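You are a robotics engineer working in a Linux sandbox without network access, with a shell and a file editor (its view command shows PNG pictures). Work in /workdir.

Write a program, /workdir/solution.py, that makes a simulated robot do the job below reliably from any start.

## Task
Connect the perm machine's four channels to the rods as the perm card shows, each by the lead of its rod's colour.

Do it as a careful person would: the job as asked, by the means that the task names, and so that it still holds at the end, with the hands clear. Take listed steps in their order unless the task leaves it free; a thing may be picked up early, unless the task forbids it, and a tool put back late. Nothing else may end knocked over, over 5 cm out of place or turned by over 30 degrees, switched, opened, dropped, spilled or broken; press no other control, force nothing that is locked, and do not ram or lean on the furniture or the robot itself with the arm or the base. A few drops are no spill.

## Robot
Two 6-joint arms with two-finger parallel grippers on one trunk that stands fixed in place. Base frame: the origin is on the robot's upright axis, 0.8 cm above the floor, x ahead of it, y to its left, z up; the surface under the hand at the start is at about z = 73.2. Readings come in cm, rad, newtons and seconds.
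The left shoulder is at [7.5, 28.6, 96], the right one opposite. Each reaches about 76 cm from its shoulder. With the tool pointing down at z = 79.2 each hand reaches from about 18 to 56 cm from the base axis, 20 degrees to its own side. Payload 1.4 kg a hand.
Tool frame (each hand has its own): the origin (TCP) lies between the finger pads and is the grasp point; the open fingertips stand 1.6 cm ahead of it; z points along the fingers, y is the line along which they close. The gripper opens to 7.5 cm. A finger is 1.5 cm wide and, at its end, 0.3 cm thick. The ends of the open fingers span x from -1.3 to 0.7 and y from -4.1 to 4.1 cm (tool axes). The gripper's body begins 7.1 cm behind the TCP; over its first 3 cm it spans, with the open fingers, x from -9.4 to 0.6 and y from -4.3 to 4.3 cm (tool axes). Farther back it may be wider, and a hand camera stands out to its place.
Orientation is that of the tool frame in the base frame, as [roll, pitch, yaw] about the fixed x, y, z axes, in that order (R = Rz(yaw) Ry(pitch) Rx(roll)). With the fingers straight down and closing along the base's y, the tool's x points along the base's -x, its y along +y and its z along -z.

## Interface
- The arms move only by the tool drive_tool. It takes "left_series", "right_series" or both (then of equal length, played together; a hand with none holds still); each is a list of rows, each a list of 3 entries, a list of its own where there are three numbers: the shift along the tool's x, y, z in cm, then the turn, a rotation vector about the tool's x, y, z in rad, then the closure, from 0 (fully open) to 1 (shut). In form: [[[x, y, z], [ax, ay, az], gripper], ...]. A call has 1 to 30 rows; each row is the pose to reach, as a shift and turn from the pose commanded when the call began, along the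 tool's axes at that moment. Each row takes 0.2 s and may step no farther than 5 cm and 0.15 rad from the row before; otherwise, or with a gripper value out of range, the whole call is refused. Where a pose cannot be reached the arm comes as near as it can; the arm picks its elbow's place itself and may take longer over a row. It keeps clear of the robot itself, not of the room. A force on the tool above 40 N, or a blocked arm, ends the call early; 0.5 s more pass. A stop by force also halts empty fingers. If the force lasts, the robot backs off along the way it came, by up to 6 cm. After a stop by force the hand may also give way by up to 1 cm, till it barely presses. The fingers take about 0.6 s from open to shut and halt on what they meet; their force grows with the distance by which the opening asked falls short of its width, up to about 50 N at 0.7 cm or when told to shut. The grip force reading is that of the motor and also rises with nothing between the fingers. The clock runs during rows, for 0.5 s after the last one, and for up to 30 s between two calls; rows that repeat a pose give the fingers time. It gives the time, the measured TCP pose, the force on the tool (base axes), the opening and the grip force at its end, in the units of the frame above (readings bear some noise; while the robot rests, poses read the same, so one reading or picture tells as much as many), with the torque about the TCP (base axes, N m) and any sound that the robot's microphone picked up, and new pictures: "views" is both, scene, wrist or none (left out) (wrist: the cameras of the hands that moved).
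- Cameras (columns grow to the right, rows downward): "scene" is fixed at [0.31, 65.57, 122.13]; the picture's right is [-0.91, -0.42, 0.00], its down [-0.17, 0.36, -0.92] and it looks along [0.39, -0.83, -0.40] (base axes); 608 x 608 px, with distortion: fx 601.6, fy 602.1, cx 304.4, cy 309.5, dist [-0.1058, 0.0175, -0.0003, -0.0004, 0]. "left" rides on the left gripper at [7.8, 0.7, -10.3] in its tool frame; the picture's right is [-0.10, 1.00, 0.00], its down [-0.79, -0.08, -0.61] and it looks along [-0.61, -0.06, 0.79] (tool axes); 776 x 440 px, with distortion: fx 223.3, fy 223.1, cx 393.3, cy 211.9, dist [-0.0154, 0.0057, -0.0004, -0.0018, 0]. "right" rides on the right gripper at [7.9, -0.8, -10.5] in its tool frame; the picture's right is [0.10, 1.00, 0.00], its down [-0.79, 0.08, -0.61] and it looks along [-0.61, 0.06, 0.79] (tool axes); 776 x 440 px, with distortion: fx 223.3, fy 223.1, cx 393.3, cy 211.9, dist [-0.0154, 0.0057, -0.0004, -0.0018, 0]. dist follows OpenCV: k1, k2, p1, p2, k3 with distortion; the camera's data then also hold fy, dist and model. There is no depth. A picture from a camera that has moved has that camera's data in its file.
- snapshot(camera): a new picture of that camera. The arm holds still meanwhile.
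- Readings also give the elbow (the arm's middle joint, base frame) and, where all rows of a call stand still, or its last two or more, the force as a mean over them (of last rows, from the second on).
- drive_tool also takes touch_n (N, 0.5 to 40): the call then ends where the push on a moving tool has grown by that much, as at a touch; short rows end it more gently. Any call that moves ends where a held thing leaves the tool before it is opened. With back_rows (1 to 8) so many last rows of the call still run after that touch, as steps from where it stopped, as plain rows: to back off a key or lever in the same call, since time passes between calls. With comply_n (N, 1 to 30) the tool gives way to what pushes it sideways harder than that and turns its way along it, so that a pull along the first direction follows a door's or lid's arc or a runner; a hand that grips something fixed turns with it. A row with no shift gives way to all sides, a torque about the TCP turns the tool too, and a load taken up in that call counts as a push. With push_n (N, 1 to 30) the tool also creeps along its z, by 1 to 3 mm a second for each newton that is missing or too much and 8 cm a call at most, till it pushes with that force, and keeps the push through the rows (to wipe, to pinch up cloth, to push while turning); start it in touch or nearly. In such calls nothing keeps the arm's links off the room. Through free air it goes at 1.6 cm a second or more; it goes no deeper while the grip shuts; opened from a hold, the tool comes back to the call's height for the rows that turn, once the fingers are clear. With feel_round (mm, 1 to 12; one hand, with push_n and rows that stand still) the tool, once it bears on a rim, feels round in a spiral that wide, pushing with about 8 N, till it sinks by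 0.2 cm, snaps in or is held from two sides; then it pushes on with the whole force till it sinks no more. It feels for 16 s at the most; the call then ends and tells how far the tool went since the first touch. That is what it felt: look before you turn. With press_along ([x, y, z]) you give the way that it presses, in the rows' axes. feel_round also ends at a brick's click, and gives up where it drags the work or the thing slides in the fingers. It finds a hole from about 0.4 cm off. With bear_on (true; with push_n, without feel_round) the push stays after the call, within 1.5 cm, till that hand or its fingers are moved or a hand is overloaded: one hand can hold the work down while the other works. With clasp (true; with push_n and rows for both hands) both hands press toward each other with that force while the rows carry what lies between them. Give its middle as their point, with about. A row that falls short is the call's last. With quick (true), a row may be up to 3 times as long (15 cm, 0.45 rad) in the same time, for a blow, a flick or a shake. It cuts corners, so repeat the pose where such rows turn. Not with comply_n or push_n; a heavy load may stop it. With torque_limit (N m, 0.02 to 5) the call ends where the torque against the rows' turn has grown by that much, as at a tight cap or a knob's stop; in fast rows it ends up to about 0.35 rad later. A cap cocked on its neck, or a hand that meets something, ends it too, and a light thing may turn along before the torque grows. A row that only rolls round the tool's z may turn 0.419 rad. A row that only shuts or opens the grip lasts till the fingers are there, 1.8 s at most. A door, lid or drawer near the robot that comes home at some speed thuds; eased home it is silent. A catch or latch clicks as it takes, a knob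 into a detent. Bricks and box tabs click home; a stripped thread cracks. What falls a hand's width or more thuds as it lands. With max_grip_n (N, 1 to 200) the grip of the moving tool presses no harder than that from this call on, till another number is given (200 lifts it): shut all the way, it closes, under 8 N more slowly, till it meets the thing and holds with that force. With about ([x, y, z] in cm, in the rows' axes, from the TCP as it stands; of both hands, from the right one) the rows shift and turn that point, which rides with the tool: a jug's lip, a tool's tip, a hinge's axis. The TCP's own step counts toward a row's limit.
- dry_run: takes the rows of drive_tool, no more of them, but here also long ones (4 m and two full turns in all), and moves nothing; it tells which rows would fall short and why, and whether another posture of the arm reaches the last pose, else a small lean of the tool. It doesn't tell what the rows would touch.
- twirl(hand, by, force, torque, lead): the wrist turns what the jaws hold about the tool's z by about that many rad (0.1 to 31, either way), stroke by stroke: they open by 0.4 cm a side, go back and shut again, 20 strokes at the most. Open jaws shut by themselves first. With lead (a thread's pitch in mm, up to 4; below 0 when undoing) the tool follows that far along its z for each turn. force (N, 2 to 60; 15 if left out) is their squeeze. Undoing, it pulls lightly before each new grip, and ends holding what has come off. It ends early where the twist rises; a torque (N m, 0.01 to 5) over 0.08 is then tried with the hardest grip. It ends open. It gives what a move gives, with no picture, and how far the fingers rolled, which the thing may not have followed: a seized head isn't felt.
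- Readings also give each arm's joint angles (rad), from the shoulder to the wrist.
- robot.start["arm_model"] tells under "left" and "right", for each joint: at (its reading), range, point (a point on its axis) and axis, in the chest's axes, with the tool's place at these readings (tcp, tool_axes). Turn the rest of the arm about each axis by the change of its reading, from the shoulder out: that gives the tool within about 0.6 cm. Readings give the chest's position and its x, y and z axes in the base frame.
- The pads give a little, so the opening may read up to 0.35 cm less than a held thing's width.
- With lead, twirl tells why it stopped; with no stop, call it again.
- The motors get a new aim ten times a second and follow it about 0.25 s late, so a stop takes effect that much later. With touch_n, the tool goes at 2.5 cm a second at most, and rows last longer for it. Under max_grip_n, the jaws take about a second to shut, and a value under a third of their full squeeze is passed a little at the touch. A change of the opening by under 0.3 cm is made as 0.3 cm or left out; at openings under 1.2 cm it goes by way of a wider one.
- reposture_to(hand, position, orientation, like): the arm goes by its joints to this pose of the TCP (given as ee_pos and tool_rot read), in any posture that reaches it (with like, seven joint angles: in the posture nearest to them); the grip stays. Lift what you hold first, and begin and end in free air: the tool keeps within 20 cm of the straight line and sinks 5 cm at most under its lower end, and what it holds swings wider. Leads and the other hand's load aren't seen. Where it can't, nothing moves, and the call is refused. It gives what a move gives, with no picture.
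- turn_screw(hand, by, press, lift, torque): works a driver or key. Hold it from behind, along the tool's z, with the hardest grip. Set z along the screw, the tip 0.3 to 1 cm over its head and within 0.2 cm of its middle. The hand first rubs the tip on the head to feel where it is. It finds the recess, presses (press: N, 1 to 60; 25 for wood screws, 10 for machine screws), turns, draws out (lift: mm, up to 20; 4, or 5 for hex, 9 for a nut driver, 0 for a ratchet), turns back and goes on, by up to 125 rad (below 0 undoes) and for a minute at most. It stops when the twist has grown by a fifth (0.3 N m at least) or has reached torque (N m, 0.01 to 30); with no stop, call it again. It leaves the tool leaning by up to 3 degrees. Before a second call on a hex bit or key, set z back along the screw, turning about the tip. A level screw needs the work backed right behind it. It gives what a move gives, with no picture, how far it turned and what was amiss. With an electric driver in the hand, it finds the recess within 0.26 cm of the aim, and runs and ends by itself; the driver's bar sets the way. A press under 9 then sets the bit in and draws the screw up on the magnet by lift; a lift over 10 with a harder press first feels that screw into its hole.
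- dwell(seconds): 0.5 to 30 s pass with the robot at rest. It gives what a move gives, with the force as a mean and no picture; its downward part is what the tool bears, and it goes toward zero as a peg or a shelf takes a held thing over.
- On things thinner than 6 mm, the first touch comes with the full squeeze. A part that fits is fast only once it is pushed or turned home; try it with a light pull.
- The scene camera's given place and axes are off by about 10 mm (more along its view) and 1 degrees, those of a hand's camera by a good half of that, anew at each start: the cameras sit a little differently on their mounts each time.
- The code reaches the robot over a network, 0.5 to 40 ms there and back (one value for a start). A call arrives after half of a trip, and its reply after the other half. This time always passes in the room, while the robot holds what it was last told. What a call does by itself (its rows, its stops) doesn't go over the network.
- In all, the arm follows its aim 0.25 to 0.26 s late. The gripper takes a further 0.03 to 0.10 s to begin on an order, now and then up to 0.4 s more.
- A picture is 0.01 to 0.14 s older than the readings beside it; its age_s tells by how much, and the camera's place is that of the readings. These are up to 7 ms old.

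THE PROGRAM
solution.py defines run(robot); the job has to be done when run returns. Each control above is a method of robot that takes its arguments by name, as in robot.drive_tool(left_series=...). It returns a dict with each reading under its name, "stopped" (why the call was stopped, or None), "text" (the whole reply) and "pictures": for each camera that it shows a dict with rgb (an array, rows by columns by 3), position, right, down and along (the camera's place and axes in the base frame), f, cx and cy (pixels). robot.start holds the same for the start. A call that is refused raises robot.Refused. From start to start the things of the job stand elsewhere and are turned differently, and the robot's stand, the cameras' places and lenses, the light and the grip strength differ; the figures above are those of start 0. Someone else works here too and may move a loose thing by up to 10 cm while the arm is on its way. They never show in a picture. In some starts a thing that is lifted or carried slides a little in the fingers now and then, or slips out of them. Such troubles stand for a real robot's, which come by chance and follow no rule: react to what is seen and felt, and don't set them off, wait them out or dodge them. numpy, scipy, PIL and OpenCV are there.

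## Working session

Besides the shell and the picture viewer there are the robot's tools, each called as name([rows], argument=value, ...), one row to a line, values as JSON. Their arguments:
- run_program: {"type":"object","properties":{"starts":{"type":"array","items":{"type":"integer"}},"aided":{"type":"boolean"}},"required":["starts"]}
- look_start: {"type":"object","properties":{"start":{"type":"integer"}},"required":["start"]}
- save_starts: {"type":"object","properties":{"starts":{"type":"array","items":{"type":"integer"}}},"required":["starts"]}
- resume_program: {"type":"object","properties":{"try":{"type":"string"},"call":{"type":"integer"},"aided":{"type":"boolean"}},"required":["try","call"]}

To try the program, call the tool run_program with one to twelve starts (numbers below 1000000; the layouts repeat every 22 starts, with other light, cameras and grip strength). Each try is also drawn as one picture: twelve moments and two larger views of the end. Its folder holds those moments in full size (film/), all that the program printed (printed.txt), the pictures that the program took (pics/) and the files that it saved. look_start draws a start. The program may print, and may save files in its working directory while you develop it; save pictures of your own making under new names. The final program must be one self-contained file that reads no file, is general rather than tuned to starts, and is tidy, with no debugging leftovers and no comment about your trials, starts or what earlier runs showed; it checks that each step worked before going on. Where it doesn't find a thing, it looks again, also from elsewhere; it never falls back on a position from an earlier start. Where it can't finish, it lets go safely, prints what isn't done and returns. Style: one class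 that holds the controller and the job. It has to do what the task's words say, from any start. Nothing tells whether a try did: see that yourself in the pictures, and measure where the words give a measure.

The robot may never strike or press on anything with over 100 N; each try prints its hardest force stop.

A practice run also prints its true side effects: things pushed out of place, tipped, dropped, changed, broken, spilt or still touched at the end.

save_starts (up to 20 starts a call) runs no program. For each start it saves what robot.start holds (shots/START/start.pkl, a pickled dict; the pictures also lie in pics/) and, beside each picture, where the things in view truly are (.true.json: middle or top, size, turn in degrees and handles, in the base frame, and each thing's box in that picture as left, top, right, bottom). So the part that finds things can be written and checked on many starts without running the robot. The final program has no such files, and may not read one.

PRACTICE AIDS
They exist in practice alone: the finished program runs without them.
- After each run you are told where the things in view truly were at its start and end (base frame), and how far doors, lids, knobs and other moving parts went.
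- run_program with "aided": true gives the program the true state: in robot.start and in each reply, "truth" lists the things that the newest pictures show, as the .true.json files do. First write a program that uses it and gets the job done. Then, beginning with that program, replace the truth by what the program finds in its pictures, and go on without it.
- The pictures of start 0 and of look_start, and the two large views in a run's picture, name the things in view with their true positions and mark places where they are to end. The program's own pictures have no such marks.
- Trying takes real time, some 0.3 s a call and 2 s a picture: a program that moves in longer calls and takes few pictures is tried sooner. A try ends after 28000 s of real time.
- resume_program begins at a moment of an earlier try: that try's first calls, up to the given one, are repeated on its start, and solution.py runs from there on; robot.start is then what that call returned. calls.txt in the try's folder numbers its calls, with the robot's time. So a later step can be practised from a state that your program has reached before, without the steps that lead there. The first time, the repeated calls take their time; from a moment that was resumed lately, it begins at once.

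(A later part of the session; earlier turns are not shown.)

View /workdir/v/a.png

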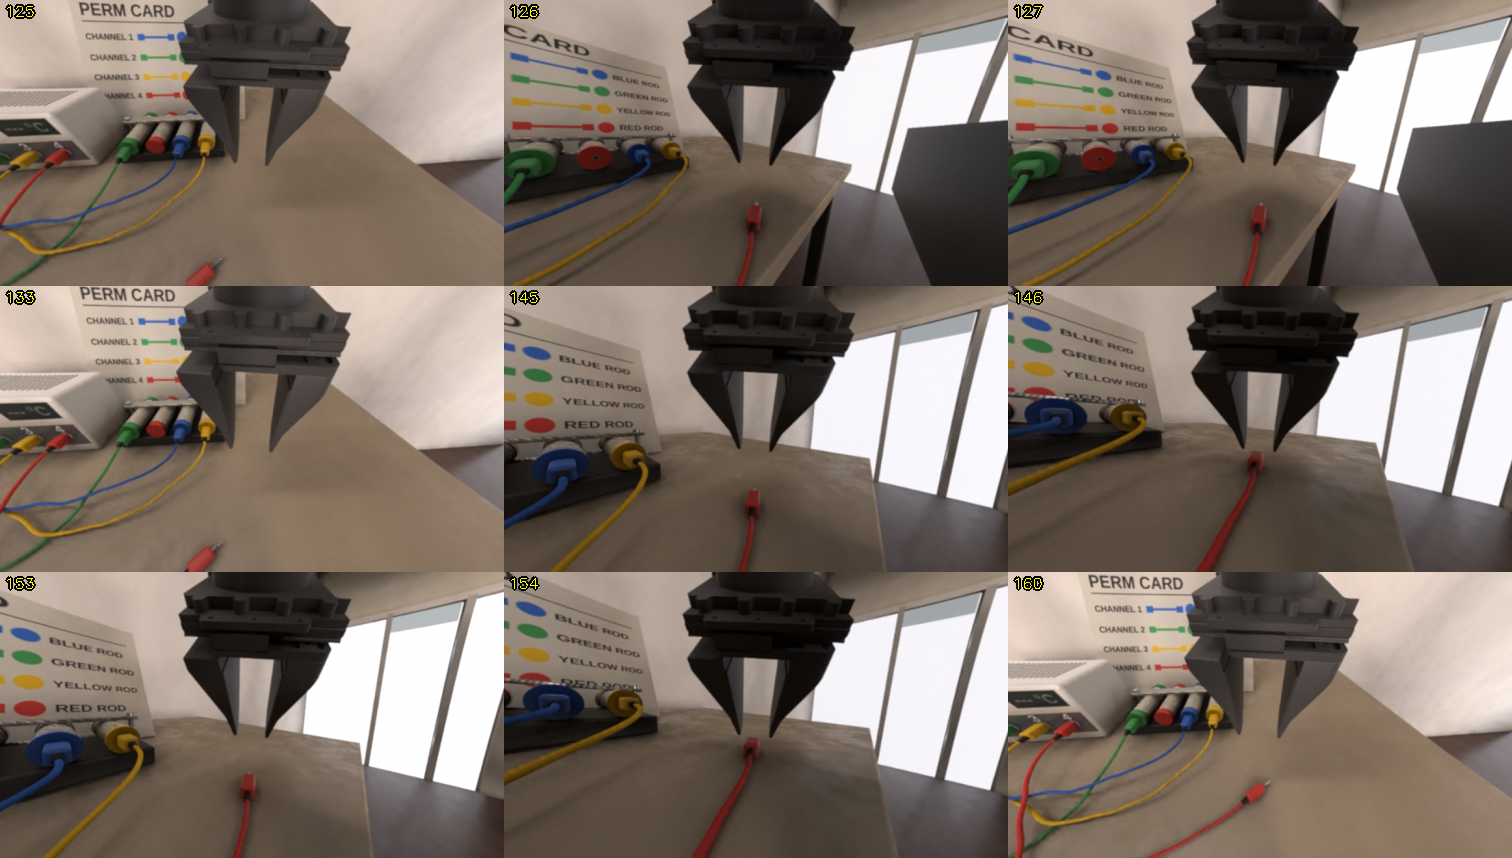

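```bash
cd /workdir; wc -l src/*; cat src/00_head* src/10_arm* src/15_travel*
```

```text
  202 src/00_head.py
  166 src/10_arm.py
   83 src/15_travel.py
   93 src/20_filter.py
  235 src/30_pictures.py
  142 src/40_leads.py
  133 src/50_survey.py
  186 src/60_plan.py
  324 src/70_handle.py
   99 src/80_job.py
 1663 total
"""Wire the perm machine's four channels to the rods as the perm card shows.

Lengths are in cm. A pose is (origin, axes). The hand frame sits at the TCP with z from the
fingertips to the wrist and x away from the camera. The machine's and the holder's frames sit
under the middle of their fronts with x along the sockets; a plug's sits in the middle of its
body with x along its pin.

One Kalman filter holds the arms' joint errors, the camera mounts, the table's height and the
poses of the things. It is fed by fitting the things' outlines to the hand cameras' pictures.
"""
import itertools
from contextlib import suppress
from types import SimpleNamespace

import cv2
import numpy as np
from scipy import ndimage
from scipy.spatial import ConvexHull
from scipy.spatial.transform import Rotation

SIDE = {"left": 1, "right": -1}
OTHER = {"left": "right", "right": "left"}
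COLOURS = ("red", "green", "blue", "yellow")
TONES = {"light": (.33, .33, .33), "dark": (-.33, -.33, -.33), "red": (.8, -1., 0.),
         "green": (-.9, 1., 0.), "blue": (-.8, 0., 1.), "yellow": (.35, .45, -1.)}
UNITS = ("machine", "holder")

# The parts.
UNIT_HEIGHT = {"machine": 11.7, "holder": 6.7}
UNIT_WIDTH, UNIT_DEPTH = 20.6, 12.
SOCKETS = np.array([(0, y, 4.05) for y in (7.2, 2.4, -2.4, -7.2)])
RING_RADIUS, CAP_RADIUS, CAP_DEPTH = .81, 1.59, 1.31
BAND = ((-9.97, 9.97), (1.89, 6.62))
DISPLAY = ((-9.44, -2.10), (7.90, 10.88))
PLUG_HALF = np.array([1.36, .68, .68])
PLUG_ROUNDING, PIN, BOOT, CORD = .28, 1.38, 1.08, 42.

# The hand. FINGER_EDGE is a finger's outline as its camera sees it, y from the pad outward.
TOOL_TO_HAND = np.diag([-1., 1., -1.])
FINGER_EDGE = np.array([(-.65, 2.26, 5.4), (-.63, 2.18, 4.62), (-.63, .68, 1.02), (-.64, .21, -1.63),
                        (-.54, -.03, -1.76), (.68, -.07, -1.56), (3.97, .09, 2.2)])
FINGER = np.array([(x, y, z) for x, thick, z in [
    (-.6, .3, -1.75), (.7, .3, -1.56), (-.63, .7, 1), (-.63, 1.5, 3), (-.65, 2.3, 5.4), (1.9, .6, -.4),
    (3.2, .9, .9), (5.2, 1.5, 2.3), (7.3, 2, 3.6), (9.4, 2.3, 4.8)] for y in (0, thick)])
HOUSING = np.array([(x, side * y, z) for side in (1, -1) for x, y, z in [
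    (0, 4.5, 7), (4.5, 4.5, 7), (9.4, 4.5, 7), (9.4, 0, 7), (0, 4.5, 10), (9.4, 4.5, 10),
    (-9.3, 2.2, 9), (-6.5, 2.2, 11), (-10.5, 2.2, 11.5), (1, 3, 15), (9, 5, 13), (11, 5, 18), (2, 4, 24)]])
FINGERTIP = np.array([0, 0, -1.6])
FULL_OPENING, GRASP_OPENING, HELD_OPENING = 7.5, 2.7, 1.3
WORK_TILT = 45
DIRECT = (WORK_TILT, False, 0, 0)

# The arm, from the shoulder out.
JOINTS = [0, 1, 3, 4, 5, 6]
STIFFNESS = np.array([80., 80., 80., 10., 10., 10.])
FLEX = np.array([.001, .001, .001, .009, .009, .009])
BACKLASH = np.array([.0028, 0, 0, 0, .001, .001])
PLAY = np.array([.0025, .0015, .001, .0015, .0025, .0025])

# Where each quantity lies in the filter's state.
SLOTS = {name: slice(6 * i, 6 * i + 6) for i, name in enumerate(
    [(kind, hand) for hand in SIDE for kind in ("offset", "play", "mount")]
    + ["machine", "holder", "plug", "held"])}
TABLE = 6 * len(SLOTS)
UP = np.array([0., 0., 1.])
WIDE_SEARCH = (7, 6, 5, 4, 3, 2, 2)
LYING_SPREAD = (1., 1., .15, .3, .06, .1)
RAISED_SPREAD = (.6, .6, .3, .3, .2, .3)
STANDING_SPREAD = (.6, .6, .08, .04, .012, .01)
PUSHED_SPREAD = (.6, .4, .3, .05, .03, .03)


def turn(vector):
    return cv2.Rodrigues(np.array(vector, float))[0]


def turn_vector(axes):
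    return Rotation.from_matrix(axes).as_rotvec()


def axes_of(yaw, pitch=0., roll=0.):
    return turn([0, 0, yaw]) @ turn([0, pitch, 0]) @ turn([roll, 0, 0])


def compose(a, b):
    return a[0] + a[1] @ b[0], a[1] @ b[1]


def invert(a):
    return -a[1].T @ a[0], a[1].T


def place(pose, points):
    return np.asarray(points, float) @ pose[1].T + pose[0]


def lattice(*axes):
    return np.array(list(itertools.product(*axes)), float)


def norm(vectors):
    return np.linalg.norm(vectors, axis=-1)


def disc(centre, radius):
    angles = np.linspace(0, 2 * np.pi, 32, endpoint=False)
    return centre + radius * np.c_[0 * angles, np.cos(angles), np.sin(angles)]


def rounded_box(half, radius):
    ways = lattice(*[(0, .5, 1)] * 3)
    ways = ways[ways.max(1) == 1]
    corner = half - radius + radius * ways / norm(ways)[:, None]
    return np.vstack([corner * signs for signs in lattice(*[(-1, 1)] * 3)])


def box_distance(points, low, high):
    beyond = np.maximum(low - points, points - high)
    return norm(np.maximum(beyond, 0)) + np.minimum(beyond.max(-1), 0)


def shifted(pose, shift):
    return pose[0] + shift, pose[1]


def heading(pose):
    return np.arctan2(pose[1][1, 0], pose[1][0, 0])


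def level(pose):
    return pose[0], axes_of(heading(pose))


def unrolled(pose):
    """A plug's pose without its roll, and without its pitch unless that is marked."""
    pitch = -np.arcsin(pose[1][2, 0])
    return pose[0], axes_of(heading(pose), pitch * (abs(pitch) > .12))


def grip(tilt, backward=False, lean=0, skew=0):
    """The hand's pose in the frame of a lying plug, with the fingertips just off the table."""
    tilt, lean, skew = np.radians([tilt, lean, skew])
    axes = axes_of(np.pi * backward, -tilt)
    tips = FINGER[[0, 2]] @ axes.T
    height = (.15 - PLUG_HALF[2] + .5 * abs(np.sin(lean))) / np.cos(lean) - tips[:, 2].min()
    return compose((np.zeros(3), axes_of(skew, 0, lean)), (np.array([-tips[:, 0].mean(), 0, height]), axes))


def gape(hold):
    """The opening that the fingers need for a hold."""
    return GRASP_OPENING + 2.4 * abs(hold[1][0, 1])


def sample(image, pixels):
    pixels = np.asarray(pixels, np.float32)
    grid = pixels.reshape(-1, *pixels.shape[-2:])
    values = cv2.remap(image, grid[..., 0], grid[..., 1], cv2.INTER_LINEAR)
    return values.reshape(pixels.shape[:-1] + image.shape[2:])


PLUG_BODY = rounded_box(PLUG_HALF, PLUG_ROUNDING)
PLUG_BOOT = np.vstack([disc([-PLUG_HALF[0], 0, 0], .42), disc([-PLUG_HALF[0] - BOOT, 0, 0], .3)])
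CAP = np.vstack([disc([x, 0, 0], CAP_RADIUS) for x in (0, CAP_DEPTH)])
PIN_TIP = np.array([PLUG_HALF[0] + PIN, 0, 0])
HOME_DEPTH, SHALLOW = 1.2, .7
PUSHES = ((12, 2.5), (15, 2.5), (18, 2.5), (20, 3), (21, 3), (22, 3), (24, 3.5), (26, 3.5), (28, 3.5))  # N, degrees
CELL = .2
TABLE_GRID = np.stack(np.meshgrid(np.arange(14, 80, CELL), np.arange(-64, 64, CELL), 0), -1)[:, :, 0]


class Trouble(Exception):
    """A step didn't work."""


class PermJob:
    """The controller and the job."""

    def __init__(self, robot):
        self.robot = robot
        self.reading = robot.start
        self.arms = {hand: self.build_arm(hand) for hand in SIDE}
        self.state = np.zeros(TABLE + 1)
        self.covariance = np.zeros((TABLE + 1, TABLE + 1))
        self.state[TABLE], self.covariance[TABLE, TABLE] = 74., 1.5 ** 2
        for hand in SIDE:
            self.assume(("offset", hand), 0, [.02, .03, .03, .045, .04, .06])
            self.assume(("play", hand), 0, PLAY)
            self.assume(("mount", hand), 0, [.4, .4, .8, .008, .008, .008])
        self.known = set()
        self.card = None
        self.rods = None
        self.seated = {}
        self.holding = None
        self.at_work = set(SIDE)
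        self.colour = None
        self.loose = []
        self.cords = None
        self.table_points = []
        self.sounds = ""
        self.attempts = []
        self.pushed = []

    # ------------------------------------------------------------------ kinematics

    def build_arm(self, hand):
        start = self.robot.start
        model, picture = start["arm_model"][hand], start["pictures"][hand]
        chest = np.array(start["chest position"], float)
        axes = np.array(model["axis"], float)[JOINTS]
        tool = Rotation.from_matrix(np.array(model["tool_axes"]).T).as_matrix()
        rest = chest + model["tcp"], tool @ TOOL_TO_HAND
        lens = np.array([picture[way] for way in ("right", "down", "along")]).T
        camera = np.array(picture["position"], float), Rotation.from_matrix(lens).as_matrix()
        angles = np.array(model["at"], float)[JOINTS]
        return SimpleNamespace(
            zero=angles, rest=rest, limits=np.array(model["range"], float)[JOINTS].T,
            points=chest + np.array(model["point"])[JOINTS], axes=axes / norm(axes)[:, None],
            camera=compose(invert(rest), camera), command=angles.copy(), closure=0., grey=np.ones(3),
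            sag=np.zeros(6), load=np.zeros(6), lash=np.zeros(6), adrift=False,
            friction=np.array([.008, .02, .016, .013, .014, .008]))

    def links(self, hand, angles):
        """The hand's pose, and a point on each joint's axis and its direction."""
        arm = self.arms[hand]
        moved, points, axes = (np.zeros(3), np.eye(3)), [], []
        for point, axis, change in zip(arm.points, arm.axes, angles - arm.zero):
            points.append(moved[0] + moved[1] @ point)
            axes.append(moved[1] @ axis)
            step = turn(axis * change)
            moved = compose(moved, (point - step @ point, step))
        return compose(moved, arm.rest), np.array(points), np.array(axes)

    def jacobian(self, hand, angles, at=(0, 0, 0)):
        pose, points, axes = self.links(hand, angles)
        return np.vstack([np.cross(axes, place(pose, at) - points).T, axes.T])

    def motors(self, hand):
        return np.array(self.reading[hand + "_joint angles"], float)[JOINTS]

    def droop(self, hand, angles):
        """How far each joint lies from its motor, by backlash, the arm's weight and its push."""
        pose, points, axes = self.links(hand, angles)
        masses = np.array([0, 1.5, 1., .45, .4, .75])
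        middles = np.vstack([(points[:-1] + points[1:]) / 2, place(pose, [4, 0, 9])])
        weight = [-.0981 * masses[i:] @ np.cross(axes[i], middles[i:] - points[i])[:, 2] for i in range(6)]
        return self.arms[hand].lash + FLEX * (weight - .75 * self.arms[hand].load)

    def joint_error(self, hand, state):
        return state[SLOTS["offset", hand]] + state[SLOTS["play", hand]]

    def true_angles(self, hand, motors=None):
        motors = self.motors(hand) if motors is None else motors
        return motors + self.droop(hand, motors) + self.joint_error(hand, self.state)

    def hand_pose(self, hand, motors=None):
        return self.links(hand, self.true_angles(hand, motors))[0]

    def reach(self, hand, pose, seed=None, margin=.04):
        """Motor angles that truly put the hand at a pose, or None."""
        arm = self.arms[hand]
        if seed is None:
            outward = pose[0] - arm.points[0]
            bearing = np.arctan2(outward[1], outward[0])
            across = axes_of(-bearing) @ pose[1][:, 1]
            roll = np.arctan2(-across[0], across[1])
            seed = np.array([-SIDE[hand] * bearing, .7, 1.8, .3, 1.57, SIDE[hand] * roll])
        low, high = arm.limits[0] + margin, arm.limits[1] - margin
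        motors = np.clip(seed, low, high)
        error = self.true_angles(hand, motors) - motors
        for _ in range(16):
            at, points, axes = self.links(hand, motors + error)
            miss = np.r_[pose[0] - at[0], 20 * turn_vector(pose[1] @ at[1].T)]
            if norm(miss) < .005:
                return motors
            slopes = np.c_[np.cross(axes, at[0] - points), 20 * axes]
            step = np.linalg.solve(slopes @ slopes.T + .1 * np.eye(6), slopes @ miss)
            motors = np.clip(motors + step * min(1, .5 / abs(step).max()), low, high)
        return None

    # ------------------------------------------------------------------ motion

    def take(self, reply):
        """Keep a reply's readings; a joint that has moved may lie anywhere in its play."""
        before = {hand: self.motors(hand) for hand in SIDE}
        self.reading = reply
        self.sounds += str(reply.get("heard") or "")
        for hand in SIDE:
            kept = np.exp(-abs(self.motors(hand) - before[hand]) / .01 - .02)
            slot = SLOTS["play", hand]
            self.state[slot] *= kept
            self.covariance[slot] *= kept[:, None]
            self.covariance[:, slot] *= kept
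            self.loosen(("play", hand), PLAY * np.sqrt(1 - kept ** 2))

    def drive(self, hand, commands, hold=0):
        """Send joint commands, one a row. False if the robot cut them short."""
        arm = self.arms[hand]
        rows, last = [], arm.command
        for command in list(commands) + [commands[-1]] * hold:
            shift, axes = compose(invert(self.links(hand, last)[0]), self.links(hand, command)[0])
            count = int(max(norm(shift) / 4.5, norm(turn_vector(axes)) / .135)) + 1
            rows += list(np.linspace(last, command, count + 1)[1:])
            last = command
        while rows:
            sent, origin, series = arm.command, invert(self.links(hand, arm.command)[0]), []
            while rows and len(series) < 30 and (not series or norm(series[-1][1]) < 2.5):
                arm.command = rows.pop(0)
                shift, axes = compose(origin, self.links(hand, arm.command)[0])
                series.append([(TOOL_TO_HAND @ shift).tolist(),
                               (TOOL_TO_HAND @ turn_vector(axes)).tolist(), arm.closure])
            try:
                self.take(self.robot.drive_tool(**{hand + "_series": series}))
            except self.robot.Refused:
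                arm.command = sent
                return False
            arm.adrift |= "out of reach" in self.reading["text"]
            if self.reading["stopped"]:
                arm.command, arm.load = self.motors(hand), np.zeros(6)
                return False
        return True

    def follow(self, hand, path, hold=4, learn=True, bias=0.):
        """Take the motors along a path, leading each by its friction and backlash."""
        arm = self.arms[hand]
        last, way, run, commands = self.motors(hand), np.zeros(6), np.zeros(6), []
        slack = arm.lash
        for angles in path:
            step, last = angles - last, angles
            run = np.where(step * run > 0, run + step, np.where(step == 0, run, step))
            way = np.clip(way + step / .0015, -1, 1)
            arm.lash = np.clip(arm.lash - 2 * step, -BACKLASH, BACKLASH)
            commands.append(angles + slack - arm.lash + arm.sag + way * arm.friction)
        if not self.drive(hand, np.array(commands) + bias, hold):
            return False
        if learn and hold > 2:
            short = np.clip(last + slack - arm.lash - self.motors(hand), -.008, .008) * (abs(run) > .02)
            arm.sag += .2 * short
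            arm.friction = np.clip(arm.friction + .2 * short * way, .002, .06)
        return True

    def line(self, hand, start, pose, speed):
        """Motor angles along a straight line that eases to its end, or None."""
        begin = self.hand_pose(hand, start)
        shift, spin = pose[0] - begin[0], turn_vector(pose[1] @ begin[1].T)
        count = int(max(norm(shift) / (.2 * speed), norm(spin) / .09)) + 2
        path = [start]
        for part in np.sin(np.linspace(0, np.pi / 2, count + 1)[1:]):
            path.append(self.reach(hand, (begin[0] + part * shift, turn(part * spin) @ begin[1]), path[-1], .01))
            if path[-1] is None:
                return None
        return path[1:]

    def slide(self, hand, pose, speed=6., hold=4, learn=True):
        path = self.line(hand, self.motors(hand), pose, speed)
        return path is not None and self.follow(hand, path, hold, learn)

    @staticmethod
    def swing(start, goal):
        count = int(abs(goal - start).max() / .08) + 3
        return [start + part * (goal - start) for part in np.sin(np.linspace(0, np.pi / 2, count)[1:]) ** 2]

    def set_opening(self, hand, opening, hold=4):
        self.arms[hand].closure = float(1 - opening / FULL_OPENING)
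        return self.drive(hand, [self.arms[hand].command], hold)

    def opening(self, hand):
        return self.reading[hand + "_width"]

    def hand_points(self, opening, loaded=False):
        finger = FINGER + [0, opening / 2, 0]
        plug = place(self.pose("held"), lattice((-2.5, 0, PIN_TIP[0]), (-.6, .6), (-.6, .6)))
        return np.vstack([finger, finger * [1, -1, 1], HOUSING] + [plug] * loaded)

    def clearance(self, points):
        """How far points stay from the units, the seated plugs, the card and the robot's trunk."""
        gaps = [box_distance(points, np.array([-20, -36, 0]), np.array([14, 36, 93])).min()]
        for unit in self.known:
            boxes = [self.unit_box(unit)[[0, -1]]]
            boxes += [SOCKETS[index] + [(-4.5, -.7, -4), (0, .7, .7)] for name, index in self.seated if name == unit]
            if unit == "holder":
                boxes.append(np.array([(15, -26, 0), (45, 26, 28)]))
            local = place(invert(self.pose(unit)), points)
            gaps += [box_distance(local, *box).min() for box in boxes]
        return min(gaps)

    def route(self, hand, start, goal):
        """A way between two postures that keeps clear of things, or None."""
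        points = self.hand_points(self.opening(hand), self.holding == hand)
        ends = [self.hand_pose(hand, motors) for motors in (start, goal)]
        for lift, back in ((7.5, 0), (8, 5), (12, 0), (12, 8), (17, 0), (17, 8), (22, 3)):
            legs = []
            for motors, pose in zip((start, goal), ends):
                rise = max(0, self.state[TABLE] + lift - pose[0][2])
                shift = np.array([-np.clip(pose[0][0] - 34, 0, back), 0, rise])
                legs.append(self.line(hand, motors, shifted(pose, shift), 10) if norm(shift) > .5 else [motors])
            if None in legs:
                continue
            path = legs[0] + self.swing(legs[0][-1], legs[1][-1]) + legs[1][-2::-1] + [goal]
            poses = [ends[0]] + [self.hand_pose(hand, motors) for motors in path]
            gaps = np.array([min(self.clearance(cloud), cloud[:, 2].min() - self.state[TABLE] - 1.5)
                             for cloud in (place(pose, points) for pose in poses)])
            places = np.array([pose[0] for pose in poses])
            wanted = np.minimum(*(gaps[end] - .3 + .2 * norm(places - places[end]) for end in (0, -1)))
            if (gaps > np.minimum(wanted, 2)).all():
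                return path
        return None

    def go(self, hand, goal, hold=4):
        """Take an arm to a posture by a clear way."""
        if self.arms[hand].adrift:
            self.relax(hand)
        path = self.route(hand, self.motors(hand), goal)
        return path is not None and self.follow(hand, path, hold)

    def travel(self, hand, pose):
        """Take a hand to a pose, with the other one out of its way unless that is busy."""
        goal = self.reach(hand, pose)
        if goal is None:
            return False
        for other in self.at_work - {hand, self.holding}:
            if not self.arms[other].load.any():
                self.park(other)
        self.at_work.add(hand)
        for _ in range(2):
            if not self.go(hand, goal):
                return False
            shift, axes = compose(invert(pose), self.hand_pose(hand))
            if self.holding == hand or norm(shift) < 1.5 and norm(turn_vector(axes)) < .05:
                return True
            self.arms[hand].adrift = True
        return norm(shift) < 2.5

    def relax(self, hand):
        """Make the pose where a hand is its commanded one, after the robot has changed that by itself."""
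        self.note("NOTE relax", self.arms[hand].command - self.motors(hand))  #D
        motors, reading = self.motors(hand), self.reading
        with suppress(self.robot.Refused):
            self.take(self.robot.reposture_to(hand=hand, position=reading[hand + "_ee_pos"],
                                              orientation=reading[hand + "_tool_rot"],
                                              like=reading[hand + "_joint angles"]))
            self.arms[hand].command, self.arms[hand].adrift = motors, False

    def park(self, hand):
        goal = self.reach(hand, (np.array([28, 50 * SIDE[hand], 99]), axes_of(0, -.15)))
        for _ in range(3):
            if self.go(hand, goal, 0):
                self.at_work.discard(hand)
                return
            self.slide(hand, shifted(self.hand_pose(hand), [-2, 0, 4]))
        raise Trouble(f"the {hand} hand can't get out of the way")
```

```bash
cd /workdir; cat src/60_plan*
```

```text
    # ------------------------------------------------------------------ planning

    def sockets(self, colour):
        return [("machine", self.card.index(colour)), ("holder", self.rods.index(colour))]

    def colour_of(self, socket):
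        return (self.card if socket[0] == "machine" else self.rods)[socket[1]]

    def open_sockets(self, colour):
        return [socket for socket in self.sockets(colour) if socket not in self.seated]

    def socket_pose(self, socket, depth):
        """The pose of a plug whose pin is this deep in a socket."""
        return compose(self.pose(socket[0]), self.seat(socket[1], PIN - depth))

    def push_torques(self, hand, motors, socket):
        """The joint torques for each newton of push along a socket."""
        return self.jacobian(hand, motors, (2, 0, -3.6))[:3].T @ self.pose(socket[0])[1][:, 0] / 100

    def serving_cost(self, hand, socket):
        """How awkward it is for a hand to push a plug into a socket that may yield; infinite if it can't."""
        motors = self.reach(hand, compose(self.socket_pose(socket, HOME_DEPTH + 3), grip(*DIRECT)), margin=.12)
        if motors is None or motors[2] < .55:
            return np.inf
        pushing = motors + 22 * self.push_torques(hand, motors, socket) / STIFFNESS
        low, high = self.arms[hand].limits
        if (pushing < low + .1).any() or (pushing > high - .1).any():
            return np.inf
        return motors[0] ** 2 + 3 * max(0, .9 - motors[2])

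    def grasp_cost(self, hand, pose, hold, plug, care=1):
        """How risky it is to take a plug in this pose with this hold; infinite if the hand can't."""
        target, margin = compose(pose, hold), .04 + .05 * care
        points = place(target, self.hand_points(gape(hold)))
        gap = self.clearance(points)
        if gap < .05 + .3 * care or place(target, HOUSING)[:, 2].min() < self.state[TABLE] + .3:
            return np.inf
        motors = self.reach(hand, target, margin=margin)
        if motors is None or motors[2] < .4 * care or self.reach(hand, shifted(target, 6 * UP), motors, margin) is None:
            return np.inf
        box = -PLUG_HALF - [BOOT, 0, 0], PLUG_HALF + [PIN, 0, 0]
        others = [box_distance(place(invert(other.pose), points), *box).min()
                  for other in self.loose if other is not plug]
        return .5 / gap + 2 * np.clip(.5 - min(others, default=1), 0, 1)

    def tried(self, plug, hand, way):
        """The cost of doing again what has been done with a plug in about this place."""
        return sum(.15 + 1.2 * ((old.hand, old.way) == (hand, way)) for old, where in self.attempts
                   if old.plug.colour == plug.colour and norm(where - plug.pose[0]) < 4)

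    def drawn_out(self, step):
        """How far the plug of a pinned lead has to go for all the lead to lie before the units."""
        before, outward = (15, 8) if step.plug is step.pin.plug else (20, 27)
        origin, axes = step.plug.pose
        y = origin[1] + outward * (1 if step.socket[0] == "machine" else -1)
        return np.array([max(31, self.bench()[0] - before), y, origin[2]]), axes

    def staging(self, step, near):
        """The handiest clear spot near a pose from which a step's plug can go to its socket, or None."""
        plug, middle = step.plug, self.bench()
        spots = lattice(np.arange(max(30, middle[0] - 20), middle[0] + 4, 2.), middle[1] + np.arange(-38, 39, 2.),
                        np.radians(np.arange(-100, 101, 20)))
        ahead = np.c_[np.cos(spots[:, 2]), np.sin(spots[:, 2])]
        aside = ahead[:, ::-1] * [-1, 1]
        room = np.min([self.room((spots[:, :2] + x * ahead + y * aside)[None])[0]
                       for x, y in ((-2, 0), (0, -1), (0, 1), (2, 0))], 0)
        moves = spots[:, :2] - near[0][:2]
        turning = abs((spots[:, 2] - heading(near) + np.pi) % (2 * np.pi) - np.pi)
        slack = np.maximum(-moves @ near[1][:2, 0], 0)
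        costs = .7 * turning + .04 * norm(moves) + .05 * slack + np.maximum(1.5 - room, 0)
        costs += .2 * np.maximum(8 - self.before_units(spots * [1, 1, 0] + self.state[TABLE] * UP), 0)
        margin = self.on_table(spots)
        costs += np.where(margin > 0, .1 * np.maximum(4 - margin, 0), np.inf)
        for socket in self.seated:
            arch = place(self.socket_pose(socket, HOME_DEPTH), lattice((-3, -6, -9), [0], [0]))[:, :2]
            costs += .5 * np.maximum(6 - norm((spots[:, :2] - 2 * ahead)[:, None] - arch).min(1), 0)
            if self.colour_of(socket) == plug.colour:
                costs[norm(spots[:, :2] - 5 * ahead - arch[1]) > CORD - 10] = np.inf
        servers = [hand for hand in SIDE if self.serving_cost(hand, step.socket) < np.inf]
        for i in np.argsort(costs)[:900]:
            origin = np.array([*spots[i, :2], self.state[TABLE] + PLUG_HALF[2]])
            poses = [(origin, axes_of(spots[i, 2] + spring)) for spring in (.4, -.4, 0)]
            if costs[i] < np.inf and any(
                    abs(spots[i, 2] - self.bearing(hand, origin)) < 1.75
                    and all(self.grasp_cost(hand, pose, grip(*DIRECT), plug) < .4 for pose in poses)
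                    for hand in servers) and self.grasp_cost(step.hand, poses[2], grip(*step.way[:2]), plug) < .6:
                return poses[2]
        return None

    def bearing(self, hand, point):
        outward = point - self.arms[hand].points[0]
        return np.arctan2(outward[1], outward[0])

    def ends(self, colour):
        """A lead's loose plugs, each with its socket: the left plug goes to the machine."""
        sockets = self.open_sockets(colour)
        plugs = sorted((plug for plug in self.loose if plug.colour == colour), key=lambda plug: -plug.quality)
        plugs = sorted(plugs[:len(sockets)], key=lambda plug: -plug.pose[0][1])
        if len(plugs) == 1 and len(sockets) == 2 and plugs[0].pose[0][1] < self.bench()[1]:
            sockets = sockets[1:]
        return list(zip(plugs, sockets))

    def covering_cost(self, plug, socket):
        """How much a cord that arches out of this socket would be in the way to the other loose plugs."""
        mouth = place(self.pose(socket[0]), SOCKETS[socket[1]])
        inward = -1 if socket[0] == "machine" else 1
        span = 20
        if len(self.open_sockets(plug.colour)) == 1:
            span = 3 + np.ptp([place(self.pose(unit), SOCKETS[index])[1] for unit, index in self.sockets(plug.colour)])
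        cost = 0
        for other, (behind, weights) in itertools.product(self.loose, ((0, (4, 2)), (11, (1.2, 0)))):
            before, inside = (place(other.pose, [-behind, 0, 0]) - mouth)[:2] * [-1, inward]
            if other is not plug and inside < span:
                cost += np.clip(1 + inside / 5, 0, 1) * np.interp(before, (12, 24 - .7 * behind), weights)
        return cost

    def pinning(self, colour):
        """The unit that stands on a loose lead, the plug beside it, and how far in the cord lies; or None."""
        ends = self.ends(colour)
        for plug, (unit, _) in ends:
            cord = place(invert(self.pose(unit)), np.linspace(ends[0][0].pose[0], ends[-1][0].pose[0], 90))
            depth = cord[abs(cord[:, 1]) < UNIT_WIDTH / 2, 0].max(initial=-1)
            if depth > 0 and self.before_units(plug.pose[0]) < 0:
                return SimpleNamespace(unit=unit, plug=plug, depth=depth)
        return None

    def tipping_pose(self, hand, unit):
        """Where a hand takes the holder by its outer rod's cap, or leans on the top of the machine's front."""
        pose = level(self.pose(unit))
        if unit == "holder":
            return compose(pose, shifted(grip(35), SOCKETS[-1] + [1, 0, 0]))
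        skew = np.clip(np.degrees(self.bearing(hand, pose[0]) - heading(pose)), -35, 35)
        return compose(pose, shifted(grip(70, skew=skew), [.3, 0, UNIT_HEIGHT[unit] - 2.1]))

    def options(self, plug, socket):
        """The best ways to go on with a plug: into its socket, or first to a spot where that can be done.

        A cord on which a unit stands is freed before all else.
        """
        covering, pin = self.covering_cost(plug, socket), self.pinning(plug.colour)
        detours = dict.fromkeys(SIDE, -4 if pin and pin.plug is plug else 2 + covering)
        helped = [hand for hand in SIDE if pin and pin.depth > 1.5 and self.reach(
            OTHER[hand], shifted(self.tipping_pose(OTHER[hand], pin.unit), [2, 0, 2])) is not None]
        detours.update({hand: -16 if pin.plug is plug else -10 for hand in helped})
        ways = [(covering + self.serving_cost(hand, socket), hand, DIRECT) for hand in SIDE]
        for hand, *way in itertools.product(SIDE, (0, 20, 35), (False, True), (0, 20, -20), (0, 30, -30)):
            awkward = np.abs(way) @ [.005, 0, .05, .05] + .3 * self.bearing(hand, plug.pose[0]) ** 2
            ways.append((detours[hand] + awkward, hand, tuple(way)))
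        steps = [SimpleNamespace(cost=cost + self.tried(plug, hand, way) + .3 * (hand not in self.at_work),
                                 hand=hand, plug=plug, socket=socket, way=way, spot=None, pin=hand in helped and pin)
                 for cost, hand, way in ways]
        feasible = []
        for step in sorted(steps, key=lambda step: (step.way != DIRECT, step.cost)):
            step.cost += self.grasp_cost(step.hand, plug.pose, grip(*step.way), plug)
            feasible += [step] * bool(step.cost < np.inf)
            if len(feasible) == 8:
                break
        return feasible

    def choose(self):
        """The best next step, or None."""
        steps = [step for colour in self.card for end in self.ends(colour) for step in self.options(*end)]
        for step in sorted(steps, key=lambda step: step.cost)[:25]:
            if step.way == DIRECT:
                return step
            step.spot = self.staging(step, self.drawn_out(step) if step.pin else step.plug.pose)
            if step.spot:
                return step
        return None

    def doubtful(self):
        """The sockets whose plugs may not be home: those that stand out or, if a snap is wanting, all."""
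        wanting = len(self.seated) > self.sounds.count("snap") - self.sounds.count("pop")
        return [socket for socket, depth in self.seated.items() if wanting or depth < SHALLOW]

    def choose_push(self):
        """A step that pushes the likeliest of those plugs once more, or None."""
        steps = []
        for socket, hand in itertools.product(self.doubtful(), SIDE):
            depth = self.seated[socket]
            plug = SimpleNamespace(colour=self.colour_of(socket), pose=level(self.socket_pose(socket, depth)))
            cost = 5 * depth + self.serving_cost(hand, socket) + self.tried(plug, hand, DIRECT)
            if cost < np.inf and self.pushed.count(socket) < (3 if depth < SHALLOW else 1):
                steps.append(SimpleNamespace(cost=cost, hand=hand, plug=plug, socket=socket, way=DIRECT, spot=None))
        return min(steps, key=lambda step: step.cost, default=None)
```

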